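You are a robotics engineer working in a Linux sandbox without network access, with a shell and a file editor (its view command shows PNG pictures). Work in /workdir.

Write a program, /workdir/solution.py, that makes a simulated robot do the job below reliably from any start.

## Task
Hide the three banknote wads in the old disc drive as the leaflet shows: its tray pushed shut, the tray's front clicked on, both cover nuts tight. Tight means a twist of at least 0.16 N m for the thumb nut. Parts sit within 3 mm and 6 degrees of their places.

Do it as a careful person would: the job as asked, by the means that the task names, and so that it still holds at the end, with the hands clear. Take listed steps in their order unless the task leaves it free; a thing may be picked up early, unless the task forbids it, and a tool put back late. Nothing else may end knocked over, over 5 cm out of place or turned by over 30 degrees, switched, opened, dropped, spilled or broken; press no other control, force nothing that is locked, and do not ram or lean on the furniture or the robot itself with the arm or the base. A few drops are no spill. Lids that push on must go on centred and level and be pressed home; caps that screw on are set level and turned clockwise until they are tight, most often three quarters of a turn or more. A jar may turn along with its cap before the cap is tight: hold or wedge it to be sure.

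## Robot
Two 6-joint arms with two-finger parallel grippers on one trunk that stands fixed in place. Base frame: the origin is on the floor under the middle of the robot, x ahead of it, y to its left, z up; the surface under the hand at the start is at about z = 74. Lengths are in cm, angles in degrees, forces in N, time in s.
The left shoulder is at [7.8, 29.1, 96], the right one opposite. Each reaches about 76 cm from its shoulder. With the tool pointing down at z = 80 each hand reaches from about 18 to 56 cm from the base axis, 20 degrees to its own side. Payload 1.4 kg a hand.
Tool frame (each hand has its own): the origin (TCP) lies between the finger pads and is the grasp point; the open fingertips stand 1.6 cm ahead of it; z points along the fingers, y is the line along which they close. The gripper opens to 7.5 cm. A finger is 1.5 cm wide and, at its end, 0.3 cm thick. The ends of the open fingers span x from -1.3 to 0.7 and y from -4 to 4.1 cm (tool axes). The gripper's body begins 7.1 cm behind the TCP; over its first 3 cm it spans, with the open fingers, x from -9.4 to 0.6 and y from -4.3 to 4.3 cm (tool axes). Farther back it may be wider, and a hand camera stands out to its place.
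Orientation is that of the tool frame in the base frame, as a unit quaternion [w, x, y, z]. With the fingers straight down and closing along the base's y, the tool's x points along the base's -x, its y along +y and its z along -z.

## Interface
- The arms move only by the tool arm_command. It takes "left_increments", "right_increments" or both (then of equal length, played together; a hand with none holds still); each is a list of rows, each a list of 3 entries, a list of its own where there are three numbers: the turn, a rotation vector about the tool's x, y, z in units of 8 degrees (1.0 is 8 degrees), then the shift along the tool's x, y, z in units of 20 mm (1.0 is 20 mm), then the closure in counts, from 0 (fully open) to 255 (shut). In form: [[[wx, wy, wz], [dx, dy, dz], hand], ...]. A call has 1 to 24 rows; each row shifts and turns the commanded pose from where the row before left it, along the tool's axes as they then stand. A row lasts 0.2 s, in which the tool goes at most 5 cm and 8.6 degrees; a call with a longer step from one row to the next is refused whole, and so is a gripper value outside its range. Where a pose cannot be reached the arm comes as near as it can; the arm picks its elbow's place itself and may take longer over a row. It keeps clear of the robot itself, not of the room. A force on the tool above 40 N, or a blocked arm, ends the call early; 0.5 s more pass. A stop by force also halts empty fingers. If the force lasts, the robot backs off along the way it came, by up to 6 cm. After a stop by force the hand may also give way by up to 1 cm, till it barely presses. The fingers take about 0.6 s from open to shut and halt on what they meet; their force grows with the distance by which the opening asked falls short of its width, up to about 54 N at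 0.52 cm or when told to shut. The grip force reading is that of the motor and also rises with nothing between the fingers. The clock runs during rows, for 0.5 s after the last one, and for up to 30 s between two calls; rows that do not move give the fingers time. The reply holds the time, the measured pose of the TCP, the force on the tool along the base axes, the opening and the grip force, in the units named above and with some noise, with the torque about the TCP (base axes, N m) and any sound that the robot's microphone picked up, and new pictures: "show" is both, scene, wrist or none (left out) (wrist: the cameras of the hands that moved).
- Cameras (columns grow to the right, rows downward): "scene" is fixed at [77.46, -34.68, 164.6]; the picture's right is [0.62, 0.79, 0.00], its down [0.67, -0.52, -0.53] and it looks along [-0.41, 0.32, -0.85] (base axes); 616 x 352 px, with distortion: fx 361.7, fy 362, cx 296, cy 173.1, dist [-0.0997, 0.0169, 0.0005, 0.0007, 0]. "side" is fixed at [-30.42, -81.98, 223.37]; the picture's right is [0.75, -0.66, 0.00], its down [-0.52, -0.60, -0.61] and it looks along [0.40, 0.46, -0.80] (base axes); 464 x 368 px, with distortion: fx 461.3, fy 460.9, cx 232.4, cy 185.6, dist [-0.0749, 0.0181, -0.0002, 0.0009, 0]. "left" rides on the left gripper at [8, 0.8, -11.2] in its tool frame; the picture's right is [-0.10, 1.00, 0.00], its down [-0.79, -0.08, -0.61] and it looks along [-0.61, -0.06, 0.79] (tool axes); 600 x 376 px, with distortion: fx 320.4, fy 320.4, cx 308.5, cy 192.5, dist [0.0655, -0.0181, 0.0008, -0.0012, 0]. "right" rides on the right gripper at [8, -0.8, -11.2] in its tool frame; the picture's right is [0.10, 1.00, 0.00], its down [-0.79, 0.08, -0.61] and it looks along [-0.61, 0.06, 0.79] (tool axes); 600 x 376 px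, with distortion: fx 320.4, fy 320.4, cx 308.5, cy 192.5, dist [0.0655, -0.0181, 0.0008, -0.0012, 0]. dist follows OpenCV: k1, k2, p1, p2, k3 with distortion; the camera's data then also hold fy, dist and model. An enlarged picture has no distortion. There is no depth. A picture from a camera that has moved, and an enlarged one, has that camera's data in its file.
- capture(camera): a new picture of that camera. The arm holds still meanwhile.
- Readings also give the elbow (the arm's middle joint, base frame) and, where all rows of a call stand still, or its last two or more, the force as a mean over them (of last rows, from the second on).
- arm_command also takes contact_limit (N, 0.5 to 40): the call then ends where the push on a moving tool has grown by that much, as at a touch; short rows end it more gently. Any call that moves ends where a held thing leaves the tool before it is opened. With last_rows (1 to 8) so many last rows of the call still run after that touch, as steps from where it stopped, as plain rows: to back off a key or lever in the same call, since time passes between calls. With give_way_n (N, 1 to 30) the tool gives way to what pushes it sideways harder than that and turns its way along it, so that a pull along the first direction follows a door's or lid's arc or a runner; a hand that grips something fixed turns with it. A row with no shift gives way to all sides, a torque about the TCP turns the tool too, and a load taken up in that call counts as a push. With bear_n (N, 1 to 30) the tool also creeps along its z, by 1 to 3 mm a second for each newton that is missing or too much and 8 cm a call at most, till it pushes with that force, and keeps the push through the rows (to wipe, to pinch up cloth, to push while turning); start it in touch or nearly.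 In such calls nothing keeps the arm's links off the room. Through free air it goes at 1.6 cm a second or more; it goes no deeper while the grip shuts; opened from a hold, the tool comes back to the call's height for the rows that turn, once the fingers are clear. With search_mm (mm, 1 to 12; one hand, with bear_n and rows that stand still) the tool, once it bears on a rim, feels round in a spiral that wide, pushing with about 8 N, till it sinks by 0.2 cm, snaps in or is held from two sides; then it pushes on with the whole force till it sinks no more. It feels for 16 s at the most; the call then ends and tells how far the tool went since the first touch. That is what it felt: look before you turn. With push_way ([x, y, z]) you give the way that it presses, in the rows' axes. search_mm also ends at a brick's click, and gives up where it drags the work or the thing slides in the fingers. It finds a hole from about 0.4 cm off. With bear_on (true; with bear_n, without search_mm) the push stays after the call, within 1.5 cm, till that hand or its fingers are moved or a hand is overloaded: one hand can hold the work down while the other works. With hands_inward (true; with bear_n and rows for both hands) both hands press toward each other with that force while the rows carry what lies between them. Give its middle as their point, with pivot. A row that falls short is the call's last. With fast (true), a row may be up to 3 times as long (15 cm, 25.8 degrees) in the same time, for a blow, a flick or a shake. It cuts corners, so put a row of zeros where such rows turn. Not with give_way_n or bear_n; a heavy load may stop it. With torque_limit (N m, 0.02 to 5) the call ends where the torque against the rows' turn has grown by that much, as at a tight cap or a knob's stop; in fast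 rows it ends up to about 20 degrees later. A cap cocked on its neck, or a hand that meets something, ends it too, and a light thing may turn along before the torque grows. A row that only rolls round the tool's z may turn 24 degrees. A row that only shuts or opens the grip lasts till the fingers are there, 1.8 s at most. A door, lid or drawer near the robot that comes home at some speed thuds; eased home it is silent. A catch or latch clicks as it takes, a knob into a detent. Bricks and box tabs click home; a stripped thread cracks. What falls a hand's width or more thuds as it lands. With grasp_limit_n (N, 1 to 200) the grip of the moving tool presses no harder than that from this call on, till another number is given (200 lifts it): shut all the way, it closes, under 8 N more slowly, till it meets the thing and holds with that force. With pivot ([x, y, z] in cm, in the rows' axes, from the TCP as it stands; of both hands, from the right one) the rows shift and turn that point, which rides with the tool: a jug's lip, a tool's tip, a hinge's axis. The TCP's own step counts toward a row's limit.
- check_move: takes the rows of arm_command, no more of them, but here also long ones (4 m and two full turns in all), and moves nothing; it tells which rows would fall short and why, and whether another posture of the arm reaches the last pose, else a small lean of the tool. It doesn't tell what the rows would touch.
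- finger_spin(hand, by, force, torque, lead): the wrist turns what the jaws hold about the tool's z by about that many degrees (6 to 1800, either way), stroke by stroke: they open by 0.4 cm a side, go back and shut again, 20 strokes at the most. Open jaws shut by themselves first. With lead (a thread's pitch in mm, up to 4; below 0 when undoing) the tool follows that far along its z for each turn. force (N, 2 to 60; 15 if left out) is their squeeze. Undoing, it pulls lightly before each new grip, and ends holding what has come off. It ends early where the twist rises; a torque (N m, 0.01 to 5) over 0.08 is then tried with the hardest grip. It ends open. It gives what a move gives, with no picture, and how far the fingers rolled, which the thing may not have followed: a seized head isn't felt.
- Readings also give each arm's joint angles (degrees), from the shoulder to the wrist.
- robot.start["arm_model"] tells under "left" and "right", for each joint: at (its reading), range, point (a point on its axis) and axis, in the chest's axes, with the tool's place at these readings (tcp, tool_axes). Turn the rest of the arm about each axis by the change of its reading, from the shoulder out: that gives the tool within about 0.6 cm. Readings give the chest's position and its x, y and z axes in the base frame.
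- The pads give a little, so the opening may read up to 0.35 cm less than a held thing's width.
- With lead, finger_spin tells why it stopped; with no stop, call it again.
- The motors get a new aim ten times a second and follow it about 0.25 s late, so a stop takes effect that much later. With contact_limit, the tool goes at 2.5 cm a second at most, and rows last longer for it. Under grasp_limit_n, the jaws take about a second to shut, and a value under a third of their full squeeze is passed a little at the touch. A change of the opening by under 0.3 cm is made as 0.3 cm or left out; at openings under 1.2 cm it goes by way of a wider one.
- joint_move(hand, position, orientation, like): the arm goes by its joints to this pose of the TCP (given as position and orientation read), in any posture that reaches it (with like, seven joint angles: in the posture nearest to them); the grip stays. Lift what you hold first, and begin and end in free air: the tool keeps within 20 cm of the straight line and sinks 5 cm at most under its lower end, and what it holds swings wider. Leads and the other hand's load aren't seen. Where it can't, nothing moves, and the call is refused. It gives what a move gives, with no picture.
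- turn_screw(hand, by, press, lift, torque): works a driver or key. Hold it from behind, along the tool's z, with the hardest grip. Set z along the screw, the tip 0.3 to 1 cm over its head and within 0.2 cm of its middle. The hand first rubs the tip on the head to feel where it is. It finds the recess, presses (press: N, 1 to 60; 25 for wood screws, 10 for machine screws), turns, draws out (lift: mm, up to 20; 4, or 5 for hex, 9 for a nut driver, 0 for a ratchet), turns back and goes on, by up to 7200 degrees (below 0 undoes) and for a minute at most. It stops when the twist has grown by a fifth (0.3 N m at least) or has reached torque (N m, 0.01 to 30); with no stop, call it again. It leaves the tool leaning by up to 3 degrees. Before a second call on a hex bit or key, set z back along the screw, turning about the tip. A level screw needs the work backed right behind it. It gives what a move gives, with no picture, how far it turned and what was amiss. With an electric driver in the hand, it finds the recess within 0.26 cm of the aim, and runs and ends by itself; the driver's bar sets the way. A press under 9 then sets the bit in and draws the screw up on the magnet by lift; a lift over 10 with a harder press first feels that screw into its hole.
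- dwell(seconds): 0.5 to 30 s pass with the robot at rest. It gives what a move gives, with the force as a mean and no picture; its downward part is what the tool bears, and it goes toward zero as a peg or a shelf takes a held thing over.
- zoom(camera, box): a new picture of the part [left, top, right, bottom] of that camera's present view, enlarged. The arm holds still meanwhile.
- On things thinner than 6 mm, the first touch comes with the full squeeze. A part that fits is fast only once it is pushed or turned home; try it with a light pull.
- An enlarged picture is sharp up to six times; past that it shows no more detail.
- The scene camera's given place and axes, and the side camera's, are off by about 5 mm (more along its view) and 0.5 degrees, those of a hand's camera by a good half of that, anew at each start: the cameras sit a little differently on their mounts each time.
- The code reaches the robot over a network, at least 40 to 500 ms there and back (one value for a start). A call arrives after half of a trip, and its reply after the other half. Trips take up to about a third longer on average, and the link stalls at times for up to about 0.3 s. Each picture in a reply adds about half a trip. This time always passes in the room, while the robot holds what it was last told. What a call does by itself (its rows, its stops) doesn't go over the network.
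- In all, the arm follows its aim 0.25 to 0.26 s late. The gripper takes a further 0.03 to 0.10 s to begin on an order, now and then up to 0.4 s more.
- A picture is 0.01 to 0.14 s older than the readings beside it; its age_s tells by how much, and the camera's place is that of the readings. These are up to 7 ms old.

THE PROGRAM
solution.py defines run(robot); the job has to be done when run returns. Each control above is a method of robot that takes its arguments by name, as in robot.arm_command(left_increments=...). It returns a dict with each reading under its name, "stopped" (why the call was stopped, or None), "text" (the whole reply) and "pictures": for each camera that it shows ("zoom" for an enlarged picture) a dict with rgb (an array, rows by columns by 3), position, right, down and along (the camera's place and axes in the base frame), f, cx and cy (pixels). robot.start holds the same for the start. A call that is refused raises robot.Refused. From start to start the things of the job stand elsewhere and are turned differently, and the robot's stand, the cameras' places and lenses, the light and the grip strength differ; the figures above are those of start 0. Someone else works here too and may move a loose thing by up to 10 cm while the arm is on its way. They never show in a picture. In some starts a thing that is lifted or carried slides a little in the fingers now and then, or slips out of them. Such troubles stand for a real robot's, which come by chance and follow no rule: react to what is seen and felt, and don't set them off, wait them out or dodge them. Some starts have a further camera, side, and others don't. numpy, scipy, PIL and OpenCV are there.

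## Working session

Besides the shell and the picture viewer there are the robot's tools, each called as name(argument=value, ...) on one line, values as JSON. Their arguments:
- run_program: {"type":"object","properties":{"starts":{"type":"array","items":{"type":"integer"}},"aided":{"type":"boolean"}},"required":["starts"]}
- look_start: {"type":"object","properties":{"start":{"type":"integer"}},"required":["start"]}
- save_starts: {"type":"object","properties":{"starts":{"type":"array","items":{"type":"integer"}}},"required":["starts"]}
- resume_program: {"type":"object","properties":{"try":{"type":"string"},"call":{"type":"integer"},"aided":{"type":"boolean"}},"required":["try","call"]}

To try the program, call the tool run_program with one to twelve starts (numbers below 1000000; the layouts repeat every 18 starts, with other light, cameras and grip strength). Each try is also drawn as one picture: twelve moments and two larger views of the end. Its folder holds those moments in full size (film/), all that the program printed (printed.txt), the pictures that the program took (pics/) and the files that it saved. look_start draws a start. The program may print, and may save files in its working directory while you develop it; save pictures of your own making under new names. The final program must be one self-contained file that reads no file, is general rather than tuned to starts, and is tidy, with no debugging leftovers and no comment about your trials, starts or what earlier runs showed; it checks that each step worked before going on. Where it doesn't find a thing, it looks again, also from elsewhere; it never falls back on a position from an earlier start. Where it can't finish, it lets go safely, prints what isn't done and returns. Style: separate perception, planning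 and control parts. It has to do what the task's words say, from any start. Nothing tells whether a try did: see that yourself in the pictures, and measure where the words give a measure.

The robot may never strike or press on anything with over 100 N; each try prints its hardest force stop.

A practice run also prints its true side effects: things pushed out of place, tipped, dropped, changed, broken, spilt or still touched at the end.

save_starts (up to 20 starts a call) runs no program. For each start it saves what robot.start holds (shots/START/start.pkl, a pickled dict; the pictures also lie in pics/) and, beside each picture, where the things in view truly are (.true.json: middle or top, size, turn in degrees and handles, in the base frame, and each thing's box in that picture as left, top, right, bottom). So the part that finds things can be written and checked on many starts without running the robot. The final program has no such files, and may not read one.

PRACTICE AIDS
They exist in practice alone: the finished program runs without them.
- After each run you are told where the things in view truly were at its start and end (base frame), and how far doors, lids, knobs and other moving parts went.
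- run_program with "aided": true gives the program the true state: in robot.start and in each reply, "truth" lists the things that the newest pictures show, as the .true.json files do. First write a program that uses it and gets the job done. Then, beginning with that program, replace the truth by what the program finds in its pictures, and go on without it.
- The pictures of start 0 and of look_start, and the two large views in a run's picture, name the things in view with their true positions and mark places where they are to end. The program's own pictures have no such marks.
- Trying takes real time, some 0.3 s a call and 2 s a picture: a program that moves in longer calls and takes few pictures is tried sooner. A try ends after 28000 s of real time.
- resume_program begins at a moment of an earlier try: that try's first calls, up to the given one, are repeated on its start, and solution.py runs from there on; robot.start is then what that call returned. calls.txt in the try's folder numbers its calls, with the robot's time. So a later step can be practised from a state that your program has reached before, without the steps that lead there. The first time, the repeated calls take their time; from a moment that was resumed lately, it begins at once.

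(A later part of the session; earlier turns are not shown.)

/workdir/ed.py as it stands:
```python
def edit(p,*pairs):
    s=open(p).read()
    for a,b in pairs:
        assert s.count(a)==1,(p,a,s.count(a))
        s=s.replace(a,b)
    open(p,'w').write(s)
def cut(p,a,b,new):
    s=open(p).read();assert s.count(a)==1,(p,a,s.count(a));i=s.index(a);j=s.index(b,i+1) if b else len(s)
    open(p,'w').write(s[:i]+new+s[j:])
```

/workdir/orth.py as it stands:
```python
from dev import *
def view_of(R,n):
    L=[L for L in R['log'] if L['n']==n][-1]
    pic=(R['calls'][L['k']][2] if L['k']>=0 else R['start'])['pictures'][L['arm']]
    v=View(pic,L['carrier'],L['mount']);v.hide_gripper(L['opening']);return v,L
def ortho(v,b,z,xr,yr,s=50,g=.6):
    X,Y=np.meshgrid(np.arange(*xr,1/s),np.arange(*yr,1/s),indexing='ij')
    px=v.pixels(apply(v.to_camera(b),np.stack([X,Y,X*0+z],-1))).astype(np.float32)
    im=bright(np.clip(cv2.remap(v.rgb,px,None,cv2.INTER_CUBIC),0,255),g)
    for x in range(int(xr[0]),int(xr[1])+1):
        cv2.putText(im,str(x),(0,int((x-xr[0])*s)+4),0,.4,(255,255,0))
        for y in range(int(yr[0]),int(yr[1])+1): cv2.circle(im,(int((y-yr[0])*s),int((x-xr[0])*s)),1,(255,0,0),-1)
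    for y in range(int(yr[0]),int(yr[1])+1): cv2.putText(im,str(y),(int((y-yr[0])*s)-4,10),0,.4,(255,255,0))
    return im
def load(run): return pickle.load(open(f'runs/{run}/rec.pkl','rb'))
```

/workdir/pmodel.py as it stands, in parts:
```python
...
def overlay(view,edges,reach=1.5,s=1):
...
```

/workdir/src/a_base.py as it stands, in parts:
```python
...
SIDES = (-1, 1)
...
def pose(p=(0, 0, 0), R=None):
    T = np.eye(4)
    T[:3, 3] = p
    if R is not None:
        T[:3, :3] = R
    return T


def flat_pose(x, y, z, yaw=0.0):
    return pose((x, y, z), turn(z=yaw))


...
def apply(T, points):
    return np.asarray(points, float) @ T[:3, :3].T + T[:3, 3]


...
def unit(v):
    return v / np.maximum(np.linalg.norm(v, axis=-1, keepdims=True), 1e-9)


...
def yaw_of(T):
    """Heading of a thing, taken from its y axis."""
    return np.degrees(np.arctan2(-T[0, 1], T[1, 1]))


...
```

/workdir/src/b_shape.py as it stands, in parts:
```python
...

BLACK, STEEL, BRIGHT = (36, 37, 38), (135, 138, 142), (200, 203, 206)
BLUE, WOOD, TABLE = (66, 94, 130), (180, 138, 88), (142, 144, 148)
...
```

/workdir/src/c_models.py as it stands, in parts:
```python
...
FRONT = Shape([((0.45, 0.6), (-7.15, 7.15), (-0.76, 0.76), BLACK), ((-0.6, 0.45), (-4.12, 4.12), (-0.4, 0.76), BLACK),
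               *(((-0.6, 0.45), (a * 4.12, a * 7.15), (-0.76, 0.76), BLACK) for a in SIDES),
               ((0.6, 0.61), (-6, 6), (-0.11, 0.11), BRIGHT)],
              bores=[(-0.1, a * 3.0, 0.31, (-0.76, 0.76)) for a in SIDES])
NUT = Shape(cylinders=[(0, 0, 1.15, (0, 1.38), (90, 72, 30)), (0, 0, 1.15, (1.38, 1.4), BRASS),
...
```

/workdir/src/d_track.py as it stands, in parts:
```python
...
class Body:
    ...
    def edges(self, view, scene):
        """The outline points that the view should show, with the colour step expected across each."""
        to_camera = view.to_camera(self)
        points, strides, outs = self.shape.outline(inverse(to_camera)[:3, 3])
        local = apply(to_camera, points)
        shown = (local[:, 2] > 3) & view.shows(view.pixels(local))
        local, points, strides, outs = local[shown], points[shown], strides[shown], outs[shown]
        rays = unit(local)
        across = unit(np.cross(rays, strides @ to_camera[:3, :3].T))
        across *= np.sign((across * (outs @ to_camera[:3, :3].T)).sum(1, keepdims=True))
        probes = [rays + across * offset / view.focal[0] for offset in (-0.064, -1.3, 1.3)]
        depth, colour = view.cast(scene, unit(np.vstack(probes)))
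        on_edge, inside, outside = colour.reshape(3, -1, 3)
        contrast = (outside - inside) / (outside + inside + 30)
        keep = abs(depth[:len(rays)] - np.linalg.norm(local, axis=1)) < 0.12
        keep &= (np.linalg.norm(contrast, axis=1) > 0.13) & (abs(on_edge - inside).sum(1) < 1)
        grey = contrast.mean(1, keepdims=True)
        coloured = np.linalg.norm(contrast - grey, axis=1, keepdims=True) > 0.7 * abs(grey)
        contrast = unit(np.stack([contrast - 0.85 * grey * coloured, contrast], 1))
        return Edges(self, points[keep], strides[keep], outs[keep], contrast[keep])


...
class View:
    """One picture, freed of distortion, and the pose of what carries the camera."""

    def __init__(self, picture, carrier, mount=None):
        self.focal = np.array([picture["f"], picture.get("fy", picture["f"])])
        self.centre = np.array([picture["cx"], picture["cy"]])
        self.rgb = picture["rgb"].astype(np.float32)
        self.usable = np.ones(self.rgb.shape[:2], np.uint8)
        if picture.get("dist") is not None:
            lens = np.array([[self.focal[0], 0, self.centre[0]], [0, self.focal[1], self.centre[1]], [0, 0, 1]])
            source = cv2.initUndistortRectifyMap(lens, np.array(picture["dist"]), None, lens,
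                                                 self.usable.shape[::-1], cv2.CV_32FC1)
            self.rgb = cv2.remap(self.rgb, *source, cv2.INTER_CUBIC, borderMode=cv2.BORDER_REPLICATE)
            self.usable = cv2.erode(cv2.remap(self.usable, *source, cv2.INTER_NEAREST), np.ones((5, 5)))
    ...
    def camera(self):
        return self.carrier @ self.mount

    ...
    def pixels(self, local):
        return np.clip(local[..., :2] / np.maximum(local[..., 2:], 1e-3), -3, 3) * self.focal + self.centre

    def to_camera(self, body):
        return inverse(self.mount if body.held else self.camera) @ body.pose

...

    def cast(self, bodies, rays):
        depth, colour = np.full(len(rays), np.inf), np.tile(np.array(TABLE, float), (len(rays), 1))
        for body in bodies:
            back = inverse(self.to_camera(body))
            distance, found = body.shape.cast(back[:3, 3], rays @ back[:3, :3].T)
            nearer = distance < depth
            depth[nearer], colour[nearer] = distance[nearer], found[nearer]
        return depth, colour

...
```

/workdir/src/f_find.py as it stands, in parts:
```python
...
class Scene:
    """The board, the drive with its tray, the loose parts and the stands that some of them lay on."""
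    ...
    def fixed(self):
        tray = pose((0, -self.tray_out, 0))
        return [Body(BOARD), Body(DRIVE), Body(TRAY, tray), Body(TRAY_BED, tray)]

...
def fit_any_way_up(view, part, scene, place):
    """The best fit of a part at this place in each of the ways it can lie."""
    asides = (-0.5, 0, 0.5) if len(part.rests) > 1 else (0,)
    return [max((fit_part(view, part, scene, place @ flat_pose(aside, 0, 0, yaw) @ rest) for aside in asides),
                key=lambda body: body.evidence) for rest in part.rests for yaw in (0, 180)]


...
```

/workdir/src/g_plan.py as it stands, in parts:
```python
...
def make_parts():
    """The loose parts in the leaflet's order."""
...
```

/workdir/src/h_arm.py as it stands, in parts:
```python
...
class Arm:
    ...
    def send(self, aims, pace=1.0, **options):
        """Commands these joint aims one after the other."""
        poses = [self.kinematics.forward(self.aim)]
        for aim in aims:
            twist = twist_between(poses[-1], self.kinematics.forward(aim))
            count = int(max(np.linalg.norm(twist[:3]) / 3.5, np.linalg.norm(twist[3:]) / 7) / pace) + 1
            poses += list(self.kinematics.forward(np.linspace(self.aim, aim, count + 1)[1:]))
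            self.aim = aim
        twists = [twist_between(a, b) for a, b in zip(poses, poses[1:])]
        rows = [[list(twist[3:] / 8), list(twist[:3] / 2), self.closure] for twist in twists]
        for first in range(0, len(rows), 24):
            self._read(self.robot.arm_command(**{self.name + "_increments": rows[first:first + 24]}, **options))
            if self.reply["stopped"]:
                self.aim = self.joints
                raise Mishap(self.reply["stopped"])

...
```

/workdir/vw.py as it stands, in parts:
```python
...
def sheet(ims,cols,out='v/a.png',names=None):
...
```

View /workdir/v/a.png

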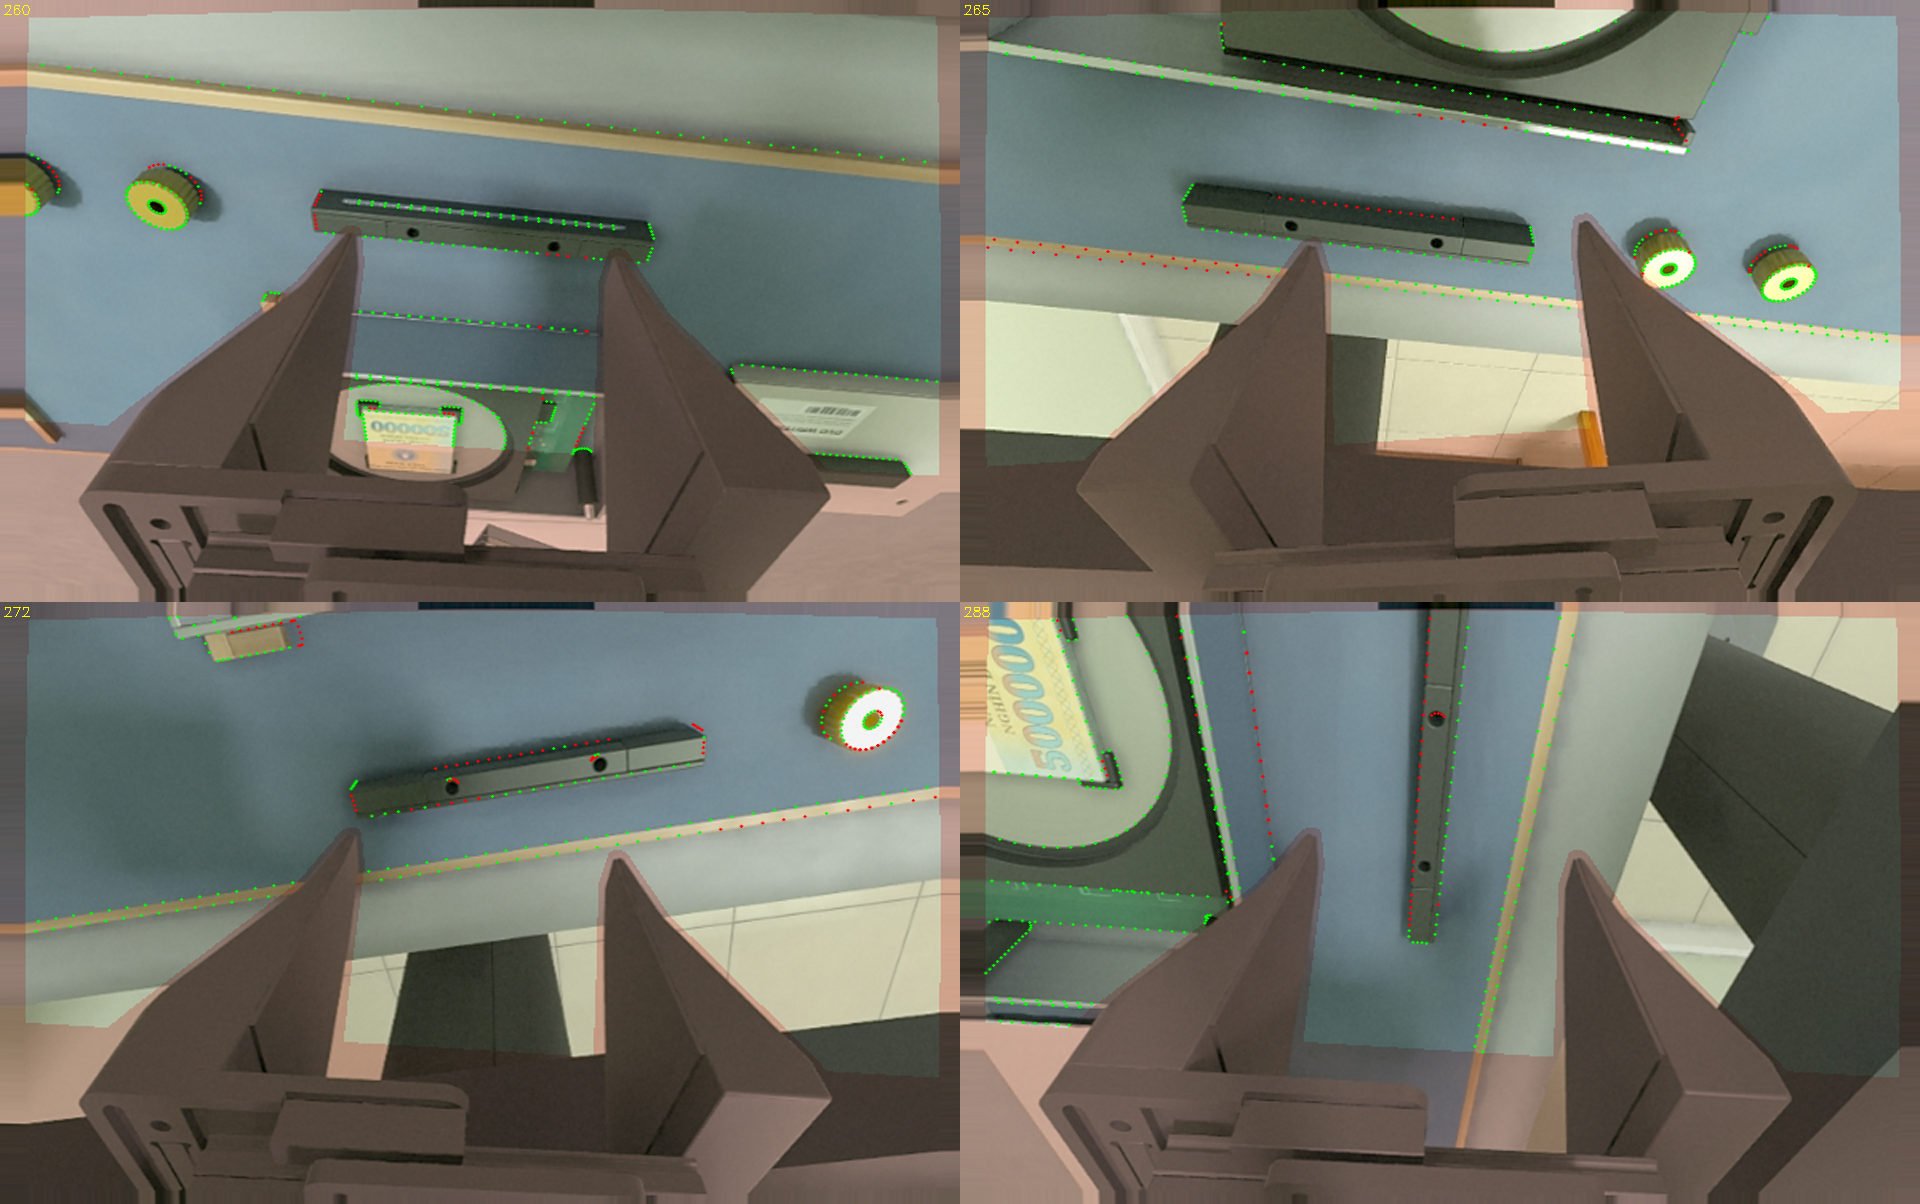

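```bash
cd /workdir && export OMP_NUM_THREADS=1 && cp -r src old/src_ctx5a && python3 - <<'E'
from ed import *
edit('src/c_models.py',
("""               ((0.6, 0.61), (-6, 6), (-0.11, 0.11), BRIGHT)],
              bores=[(-0.1, a * 3.0, 0.31, (-0.76, 0.76)) for a in SIDES])""",
"""               ((0.6, 0.61), (-6, 6), (-0.11, 0.11), BRIGHT)],
              [(-0.1, a * 3.0, 0.27, (-0.405, 0.765), HOLE) for a in SIDES])"""),
("BLACK, STEEL, BRIGHT = (36, 37, 38), ","HOLE, BLACK, STEEL, BRIGHT = (8, 8, 8), (36, 37, 38), "))
edit('src/d_track.py',
("depth, colour = view.cast(scene, unit(np.vstack(probes)))","depth, colour = view.cast(scene, unit(np.vstack(probes)), self)"),
("keep = abs(depth[:len(rays)] - np.linalg.norm(local, axis=1)) < 0.12","keep = abs(depth[:len(rays)] + view.FAVOUR - np.linalg.norm(local, axis=1)) < 0.12"),
("""        coloured = np.linalg.norm(contrast - grey, axis=1, keepdims=True) > 0.7 * abs(grey)
        contrast = unit(np.stack([contrast - 0.85 * grey * coloured, contrast], 1))""",
"""        hue = np.linalg.norm(contrast - grey, axis=1, keepdims=True)
        coloured = hue > 0.7 * abs(grey)
        contrast = unit(np.stack([contrast - 0.85 * grey * coloured, contrast - grey * (~coloured & (hue > 0.13))], 1))"""),
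("""    def cast(self, bodies, rays):
""","""    def cast(self, bodies, rays, favoured=None):
        \"\"\"Depth and colour along each ray. A favoured body shows even where it has sunk a little into another.\"\"\"
"""),
("""            nearer = distance < depth
""","""            distance = distance - self.FAVOUR * (body is favoured)
            nearer = distance < depth
"""),
('''    """One picture, freed of distortion, and the pose of what carries the camera."""

''','''    """One picture, freed of distortion, and the pose of what carries the camera."""

    FAVOUR = 0.15

'''))
E
cat > t_front.py <<'E'
from orth import *
ims=[];names=[]
for run,ns,T in (('016_start12',[260,265,269,272,288,292,295,298,302,304],flat_pose(-14.15,0,0,180)),('016_start0',[240,243,249,251,256],flat_pose(-14.56,1.71,0,12.4)),('016_start0',[276,279,282,284,288],flat_pose(-3.08,-14.4,0,-80.8)),('016_start0',[308,311,313,315],flat_pose(-.9,-16.25,0,-99.6))):
    R=load(run)
    for n in ns:
        v,L=view_of(R,n);P=make_parts();S=Scene(P);S.tray_out=0
        fits=fit_any_way_up(v,P[4],S,T);k=0 if '12' in run else 2
        print(n,np.array([b.evidence for b in fits]).round(0),np.array([b.match for b in fits]),fits[k].pose[:3,3],round(yaw_of(fits[k].pose),1))
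        b=fits[k];px=v.pixels(apply(v.to_camera(b),FRONT.corners));c=np.clip(px,0,(600,376)).mean(0);x0=int(np.clip(c[0]-150,0,300));y0=int(np.clip(c[1]-90,0,196))
        ims.append(overlay(v,[b],S.fixed(),s=2)[2*y0:2*y0+360,2*x0:2*x0+600]);names.append(n)
sheet([ims[i] for i in (0,1,3,4,7,10,11,13,16,18,21,22)],3,names=[names[i] for i in (0,1,3,4,7,10,11,13,16,18,21,22)])
E
time python3 t_front.py
```

```text
260 [43.  9.  2. 13. 13. 20. 25. 30.] [0.88 0.59 0.47 0.58 0.6  0.72 0.87 0.75] [-14.18  -0.06   0.76] -180.0
265 [15.  8. -2. -9. 24.  8. -7. 21.] [0.69 0.52 0.43 0.37 0.76 0.53 0.38 0.78] [-14.09  -0.05   0.76] 179.9
269 [52. 13. -8. 11.  8. 23. 30. 35.] [0.94 0.65 0.38 0.55 0.58 0.82 0.9  0.78] [-14.21  -0.08   0.77] -179.9
272 [-1.  7. -4. -9.  9. -4.  5.  3.] [0.44 0.55 0.41 0.37 0.56 0.42 0.52 0.5 ] [-14.06   0.06   0.76] -179.3
288 [-1.  5. -7. -7. 11. 11.  5. -1.] [0.44 0.54 0.38 0.38 0.63 0.63 0.54 0.44] [-14.16   0.08   0.76] 179.9
292 [47. 11.  1. 11. 17. 20. 26. 36.] [0.89 0.61 0.45 0.55 0.62 0.69 0.86 0.78] [-14.3   -0.04   0.76] -179.7
295 [ 15.   3.  -4. -10.  24.   5. -10.  19.] [0.67 0.48 0.42 0.36 0.74 0.5  0.35 0.74] [-14.13  -0.     0.76] 179.9
298 [51. 13. -2. 13.  9. 24. 29. 34.] [0.93 0.65 0.43 0.57 0.58 0.83 0.91 0.77] [-14.33  -0.01   0.77] -179.6
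302 [ 6.  7. -5. -5. 11. -4.  1.  6.] [0.53 0.54 0.4  0.4  0.58 0.41 0.46 0.54] [-13.9    0.08   0.76] 179.5
304 [-1.  4. -9. -9. 10.  8.  4. -1.] [0.43 0.52 0.35 0.35 0.63 0.59 0.52 0.43] [-14.16   0.04   0.76] 179.9
240 [ 8. 19. 52. 35. 30. 19.  3. 23.] [0.58 0.63 0.95 0.78 0.86 0.65 0.48 0.83] [-14.64   1.8    0.61] 12.3
243 [-7.  9. 37. 31. 17. 10.  1. -0.] [0.38 0.59 0.79 0.74 0.62 0.57 0.46 0.45] [-14.61   1.86   0.61] 12.5
249 [13. 12. 35. 35. 12. 18. 12. 13.] [0.84 0.84 0.94 0.94 0.76 0.9  0.84 0.83] [-14.58   1.7    0.6 ] 12.4
251 [ 4.  5. 13. 13.  3.  4.  4.  5.] [0.53 0.54 0.59 0.59 0.52 0.55 0.53 0.54] [-14.55   1.71   0.6 ] 12.4
256 [ 7.  4. 26. 26.  7.  9.  5.  8.] [0.66 0.54 0.89 0.89 0.68 0.76 0.55 0.69] [-14.55   1.71   0.6 ] 12.4
276 [  6. -11.  28.  22.   8.  14.  -6.  -1.] [0.55 0.33 0.71 0.66 0.55 0.62 0.39 0.43] [ -3.04 -14.37   0.61] -80.8
279 [ 9. 23. 53. 46. 12. 28. 20. 10.] [0.54 0.8  0.94 0.88 0.57 0.8  0.77 0.54] [ -3.02 -14.43   0.6 ] -80.8
282 [ 4.  1. 14. 14. 11.  8.  0.  5.] [0.52 0.46 0.65 0.65 0.72 0.6  0.45 0.53] [ -3.08 -14.39   0.6 ] -80.8
284 [ 4.  1. 13. 13.  5.  2.  0.  4.] [0.53 0.47 0.64 0.64 0.58 0.48 0.45 0.53] [ -3.09 -14.38   0.6 ] -80.8
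288 [ 4.  0. 11. 11.  1. -2.  0.  4.] [0.53 0.46 0.64 0.64 0.49 0.41 0.45 0.54] [ -3.1 -14.4   0.6] -80.9
308 [ 6. 22. 52. 39.  3. 23. 16. 23.] [0.51 0.8  0.94 0.83 0.49 0.75 0.7  0.68] [ -0.89 -16.3    0.6 ] -99.5
311 [ 7.  1. 16. 13. -0.  5. -7. 13.] [0.56 0.46 0.6  0.56 0.45 0.5  0.39 0.65] [ -0.86 -16.25   0.61] -99.5
313 [ 3.  5.  8.  8. -2.  5.  5.  6.] [0.53 0.6  0.65 0.65 0.41 0.66 0.58 0.62] [ -0.87 -16.24   0.6 ] -99.7
315 [ 1.  1.  9.  9. -2. -0. -3.  1.] [0.48 0.47 0.65 0.65 0.4  0.44 0.37 0.49] [ -0.89 -16.25   0.6 ] -99.7Traceback (most recent call last):
  File "<stdin>", line 2, in <module>
  File "/workdir/ed.py", line 4, in edit
    assert s.count(a)==1,(p,a,s.count(a))
           ^^^^^^^^^^^^^
AssertionError: ('src/c_models.py', 'BLACK, STEEL, BRIGHT = (36, 37, 38), ', 0)

real	0m7.432s
user	0m7.320s
sys	0m0.184s
```

View /workdir/v/a.png

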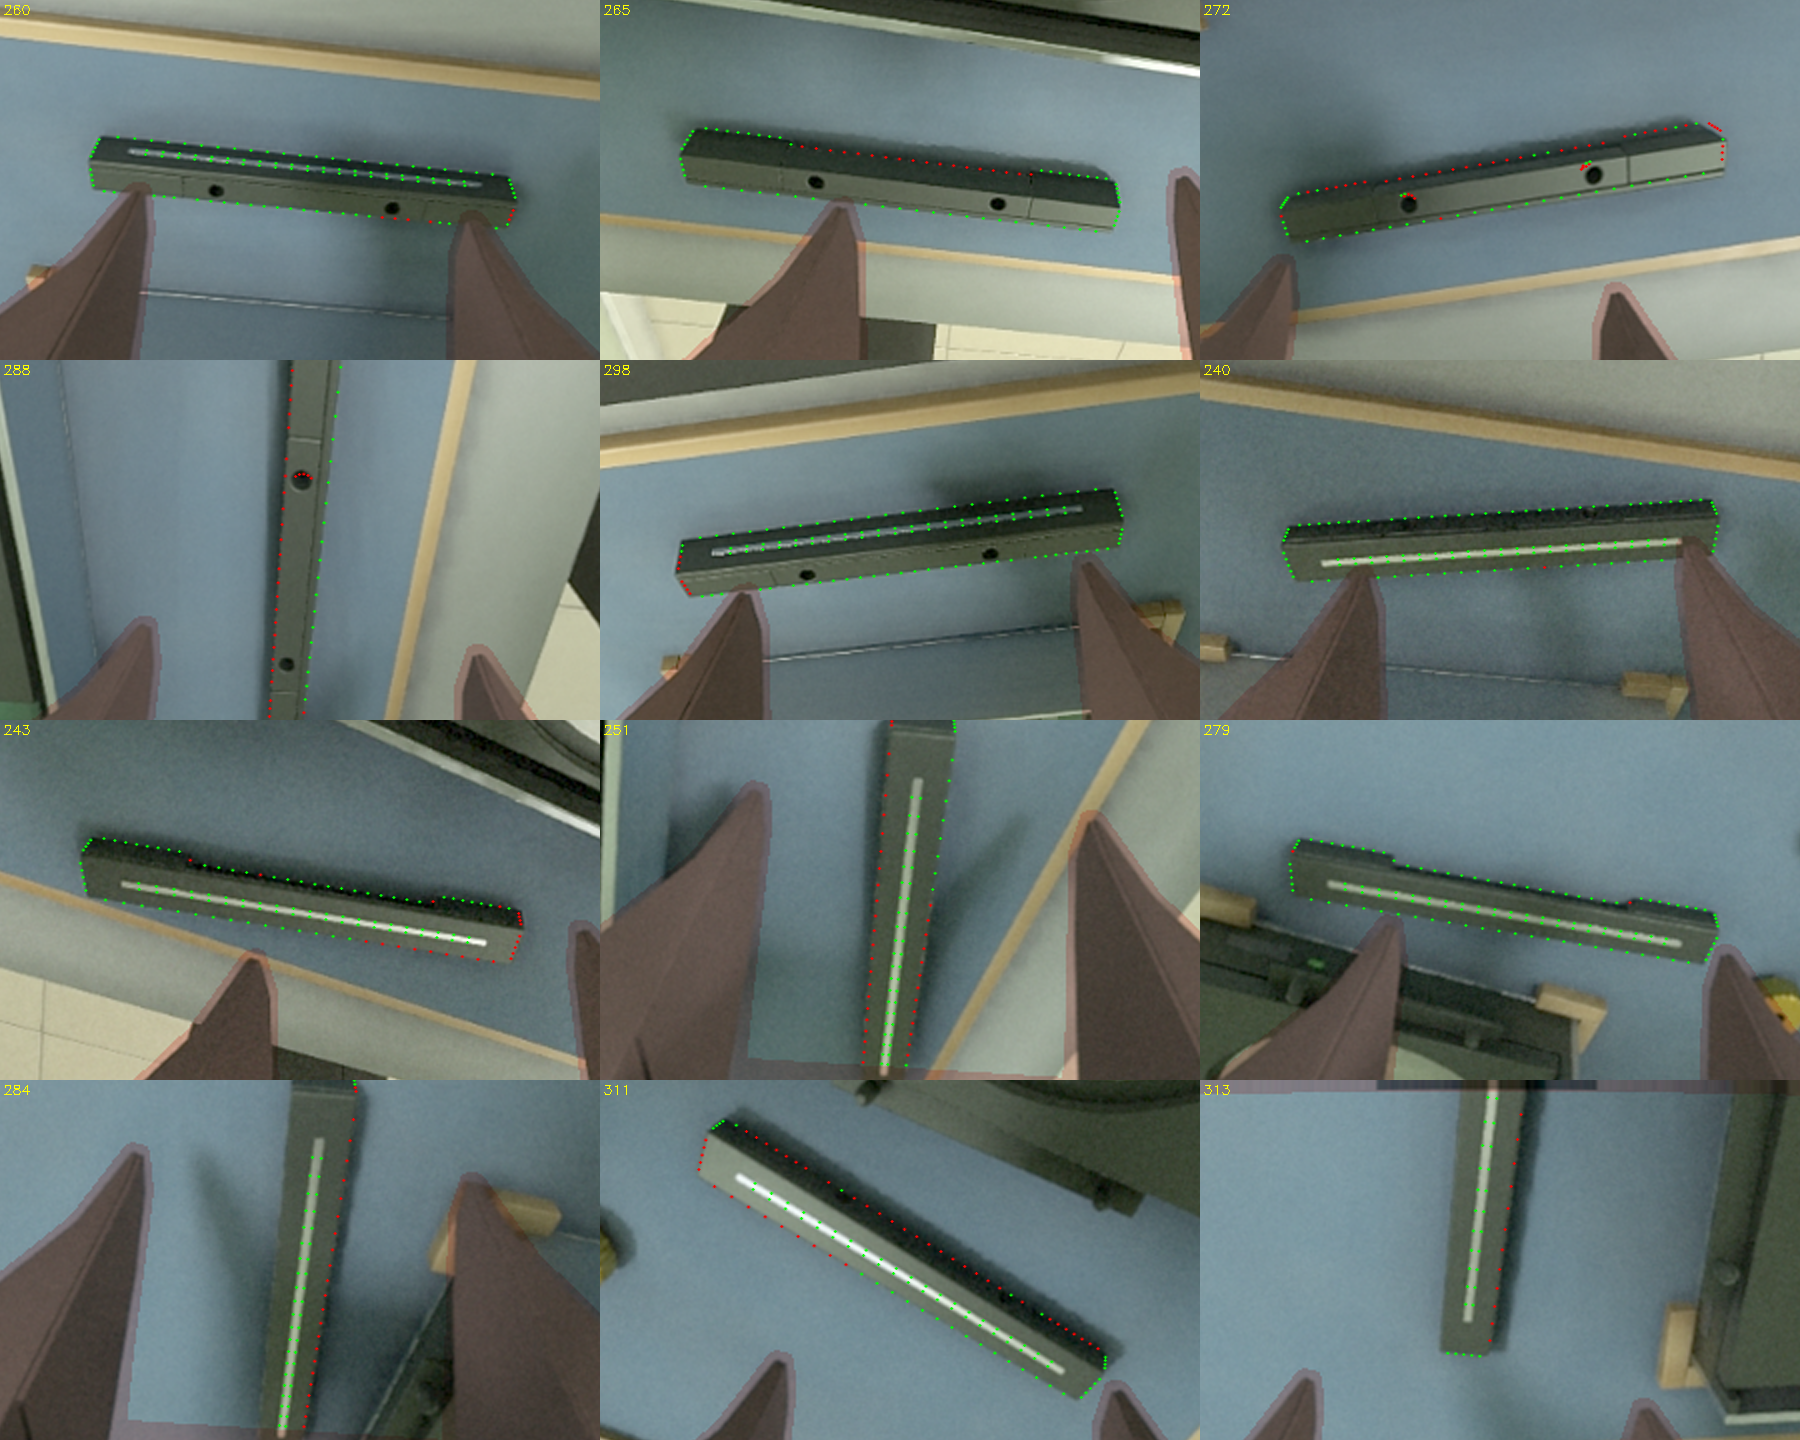

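```bash
cd /workdir && export OMP_NUM_THREADS=1 && python3 - <<'E'
from ed import *
edit('src/c_models.py',
("""               ((0.6, 0.61), (-6, 6), (-0.11, 0.11), BRIGHT)],
              bores=[(-0.1, a * 3.0, 0.31, (-0.76, 0.76)) for a in SIDES])""",
"""               ((0.6, 0.61), (-6, 6), (-0.11, 0.11), BRIGHT)],
              [(-0.1, a * 3.0, 0.27, z, HOLE) for a in SIDES for z in ((-0.405, -0.4), (0.76, 0.765))])"""))
edit('src/b_shape.py',
("BLACK, STEEL, BRIGHT = (36, 37, 38), ","HOLE, BLACK, STEEL, BRIGHT = (8, 8, 8), (36, 37, 38), "))
edit('src/d_track.py',
("depth, colour = view.cast(scene, unit(np.vstack(probes)))","depth, colour = view.cast(scene, unit(np.vstack(probes)), self)"),
("keep = abs(depth[:len(rays)] - np.linalg.norm(local, axis=1)) < 0.12","keep = abs(depth[:len(rays)] + view.FAVOUR - np.linalg.norm(local, axis=1)) < 0.12"),
("""        coloured = np.linalg.norm(contrast - grey, axis=1, keepdims=True) > 0.7 * abs(grey)
        contrast = unit(np.stack([contrast - 0.85 * grey * coloured, contrast], 1))""",
"""        hue = np.linalg.norm(contrast - grey, axis=1, keepdims=True)
        coloured = hue > 0.7 * abs(grey)
        contrast = unit(np.stack([contrast - 0.85 * grey * coloured, contrast - grey * (~coloured & (hue > 0.13))], 1))"""),
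("""    def cast(self, bodies, rays):
""","""    def cast(self, bodies, rays, favoured=None):
        \"\"\"Depth and colour along each ray. A favoured body shows even where it has sunk a little into another.\"\"\"
"""),
("""            nearer = distance < depth
""","""            distance = distance - self.FAVOUR * (body is favoured)
            nearer = distance < depth
"""),
('''    """One picture, freed of distortion, and the pose of what carries the camera."""

''','''    """One picture, freed of distortion, and the pose of what carries the camera."""

    FAVOUR = 0.15

'''))
E
time python3 t_front.py
```

```text
260 [46.  9.  2. 13. 11. 22. 23. 30.] [0.88 0.58 0.47 0.57 0.56 0.73 0.8  0.72] [-14.18  -0.06   0.76] -180.0
265 [ 19.   7.  -5. -12.  22.   5.  -7.  20.] [0.71 0.51 0.41 0.35 0.7  0.5  0.39 0.73] [-14.09  -0.05   0.76] 179.9
269 [53. 11. -5.  9.  5. 22. 27. 32.] [0.92 0.6  0.41 0.53 0.52 0.77 0.82 0.74] [-14.21  -0.08   0.77] -179.9
272 [-0.  9. -7. -9.  7. -7.  6.  2.] [0.45 0.57 0.39 0.37 0.53 0.39 0.53 0.47] [-14.07   0.02   0.76] -179.3
288 [ 9.  9. -7. -7. 11. 11. 10.  8.] [0.59 0.59 0.37 0.37 0.63 0.63 0.6  0.57] [-14.16  -0.03   0.76] 179.9
292 [52. 11.  2. 13. 15. 23. 25. 35.] [0.9  0.6  0.47 0.57 0.59 0.71 0.79 0.75] [-14.3   -0.05   0.76] -179.7
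295 [ 19.   2.  -7. -12.  21.   2. -10.  16.] [0.7  0.47 0.39 0.35 0.68 0.47 0.36 0.67] [-14.13  -0.01   0.77] 179.9
298 [52. 11.  1. 12.  5. 23. 27. 32.] [0.91 0.6  0.45 0.55 0.53 0.78 0.82 0.74] [-14.33  -0.05   0.77] -179.6
302 [ 4. 11. -8. -5.  9. -5.  4.  5.] [0.5  0.6  0.38 0.4  0.55 0.4  0.5  0.52] [-13.89   0.07   0.76] 179.5
304 [ 8.  7. -9. -9. 10.  8.  6.  7.] [0.59 0.56 0.35 0.35 0.62 0.59 0.55 0.56] [-14.15  -0.06   0.76] 179.9
240 [ 5. 16. 52. 34. 27. 18.  0. 23.] [0.52 0.6  0.92 0.76 0.79 0.63 0.45 0.78] [-14.64   1.81   0.61] 12.3
243 [-9. 11. 42. 36. 15. 14.  5.  0.] [0.37 0.59 0.82 0.76 0.59 0.6  0.52 0.45] [-14.6    1.85   0.61] 12.4
249 [12.  9. 35. 35. 12. 18.  9. 11.] [0.73 0.68 0.94 0.94 0.77 0.9  0.68 0.72] [-14.58   1.7    0.6 ] 12.4
251 [ 2.  1. 19. 19. -5. -1.  1.  2.] [0.51 0.47 0.66 0.66 0.37 0.43 0.46 0.48] [-14.55   1.71   0.6 ] 12.3
256 [ 5.  2. 26. 26.  7.  9.  2.  6.] [0.58 0.5  0.89 0.89 0.68 0.76 0.48 0.59] [-14.55   1.71   0.6 ] 12.4
276 [ -0. -14.  30.  24.   9.  12.  -8.  -2.] [0.45 0.33 0.72 0.67 0.56 0.59 0.38 0.43] [ -3.05 -14.37   0.61] -80.8
279 [ 7. 19. 53. 44. 11. 25. 19. 12.] [0.51 0.72 0.92 0.83 0.55 0.74 0.72 0.55] [ -3.02 -14.43   0.6 ] -80.8
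282 [ 2. -2. 18. 18. 10.  8. -2.  3.] [0.48 0.42 0.7  0.7  0.72 0.6  0.42 0.49] [ -3.08 -14.38   0.6 ] -80.8
284 [ 1. -2. 16. 16. -3.  2. -3.  2.] [0.47 0.42 0.68 0.68 0.41 0.48 0.4  0.48] [ -3.09 -14.38   0.6 ] -80.8
288 [ 2. -1. 11. 11.  2. -2. -8.  2.] [0.49 0.42 0.64 0.64 0.52 0.41 0.31 0.48] [ -3.1 -14.4   0.6] -80.9
308 [ 6. 19. 51. 37.  2. 20. 15. 21.] [0.51 0.72 0.92 0.79 0.47 0.69 0.66 0.64] [ -0.89 -16.3    0.6 ] -99.5
311 [-10.   2.  23.  20.   1.   4.  -7.  12.] [0.32 0.47 0.65 0.62 0.47 0.49 0.39 0.61] [ -0.88 -16.24   0.61] -99.6
313 [ 2.  4.  8.  8. -2.  5.  2.  4.] [0.5  0.55 0.65 0.65 0.41 0.66 0.51 0.56] [ -0.87 -16.24   0.6 ] -99.7
315 [-0. -1.  9.  9. -2. -0. -5.  0.] [0.45 0.43 0.65 0.65 0.4  0.44 0.34 0.45] [ -0.89 -16.25   0.6 ] -99.6
real	0m7.823s
user	0m7.718s
sys	0m0.180s
```

View /workdir/v/a.png

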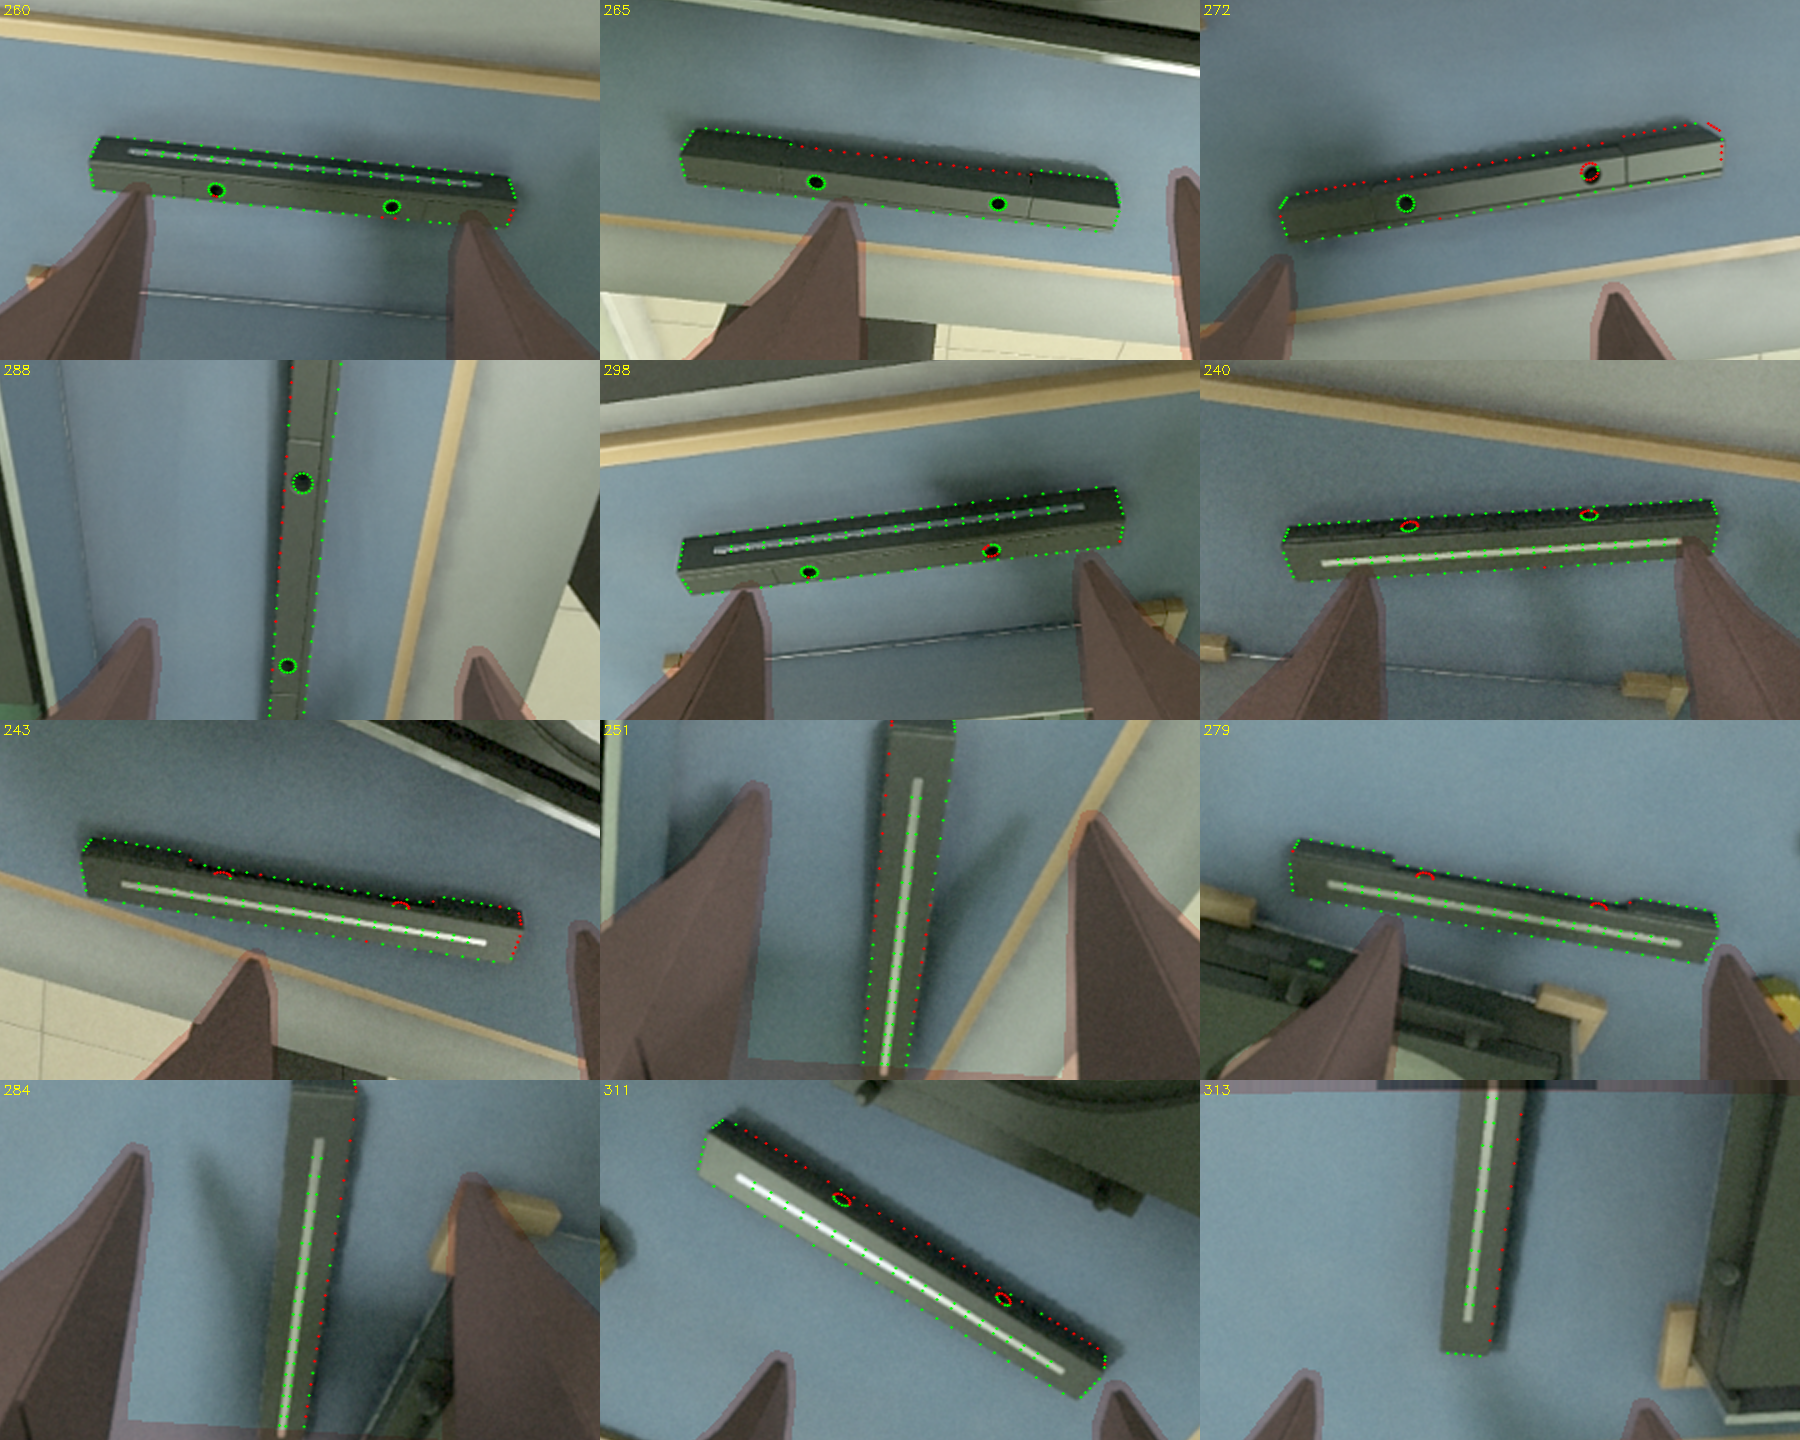

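```bash
cd /workdir && export OMP_NUM_THREADS=1 && grep -n "False (10)" runs/016_start12/printed.txt | cut -c1-200; grep -n "False (10)" runs/016_start0/printed.txt | cut -c1-200; python3 - <<'E'
from orth import *
R=load('016_start12')
import collections,re
c=collections.Counter()
for i,(name,kw,r) in enumerate(R['calls']):
    if name=='arm_command':
        ls=[l for l in r['text'].split('\n') if not re.match(r'^(left_|right_|time_s|chest)',l)]
        t=re.sub(r'[-\d.]+','#',' | '.join(ls))
        c[t]+=1
        if c[t]<4: print(i+1,ls)
print(c)
print(R['calls'][20][2].keys())
E
```

```text
67:  81        settle [-0.11 2.62 2.92 y-0.0 t175.2] 0.06 4.12 -> False (10) [-0.01  0.07 -0.1  -0.53 -0.56  0.09]
96: 138        settle [0.05 -0.64 4.29 y-29.9 t179.9] 0.06 9.47 -> False (10) [ 0.03  0.03  0.14  0.09 -0.05 -0.05]
405: 438        settle [-14.17 0.02 4.10 y89.9 t180.0] 0.15 -> False (10) [ 0.15  0.01 -0.03  0.26 -0.04 -0.13]
443: 478        settle [-14.18 0.02 4.10 y89.9 t180.0] 0.15 -> False (10) [ 0.22  0.01 -0.05  0.22 -0.09 -0.21]
490: 521        settle [-14.17 0.02 4.09 y89.9 t180.0] 0.15 -> False (10) [ 0.27  0.05 -0.01  0.16 -0.23 -0.16]
537: 566        settle [-14.24 0.03 4.09 y89.9 t180.0] 0.15 -> False (10) [ 0.21 -0.06  0.   -0.05 -0.06 -0.09]
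590: 615        settle [-14.23 -0.01 4.09 y89.9 t180.0] 0.15 -> False (10) [ 0.33 -0.08 -0.    0.28 -0.25 -0.21]
648: 666        settle [-14.24 -0.01 4.09 y90.0 t180.0] 0.15 -> False (10) [ 0.25 -0.03  0.    0.05 -0.05 -0.1 ]
671: 695        settle [-14.35 -0.01 4.09 y90.1 t180.0] 0.15 -> False (10) [ 0.42 -0.05  0.03  0.15 -0.07 -0.21]
40:  39        settle [-0.15 -4.38 3.07 y-0.0 t169.8] 0.06 4.12 -> False (10) [ 0.04 -0.04  0.1  -0.05 -0.11  0.02]
42:  50        settle [-0.16 -4.38 3.08 y0.0 t169.9] 0.06 4.12 -> False (10) [-0.05  0.05  0.14  0.18  0.16 -0.04]
99: 144        settle [-0.02 -0.56 4.24 y-60.0 t179.8] 0.06 9.47 -> False (10) [-0.02  0.04  0.11  0.23 -0.17  0.1 ]
1 ["left joints allow a turn about the tool's z of: [170.0, -80.0]"]
3 ["right joints allow a turn about the tool's z of: [120.0, -130.0]"]
5 ["left joints allow a turn about the tool's z of: [130.0, -120.0]"]
6 ["right joints allow a turn about the tool's z of: [50.0, -30.0]"]
8 ["right joints allow a turn about the tool's z of: [50.0, -50.0]"]
39 ["left joints allow a turn about the tool's z of: [20.0, -220.0]"]
213 ["right joints allow a turn about the tool's z of: [120.0, -120.0]", 'stopped in row 8 (right hand): the held thing left the tool; the commanded pose is now the measured one']
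Counter({"right joints allow a turn about the tool's z of: [#, #]": 391, "left joints allow a turn about the tool's z of: [#, #]": 145, "right joints allow a turn about the tool's z of: [#, #] | stopped in row # (right hand): the held thing left the tool; the commanded pose is now the measured one": 1})
dict_keys(['stopped', 'text', 'time_s', 'left_position', 'left_orientation', 'left_contact_force', 'left_wrist_torque', 'left_opening', 'left_grip_force', 'left_joint angles', 'left_elbow', 'right_position', 'right_orientation', 'right_contact_force', 'right_wrist_torque', 'right_opening', 'right_grip_force', 'right_joint angles', 'right_elbow', "right joints allow a turn about the tool's z of", 'chest position', 'chest axes', 'pictures'])
```

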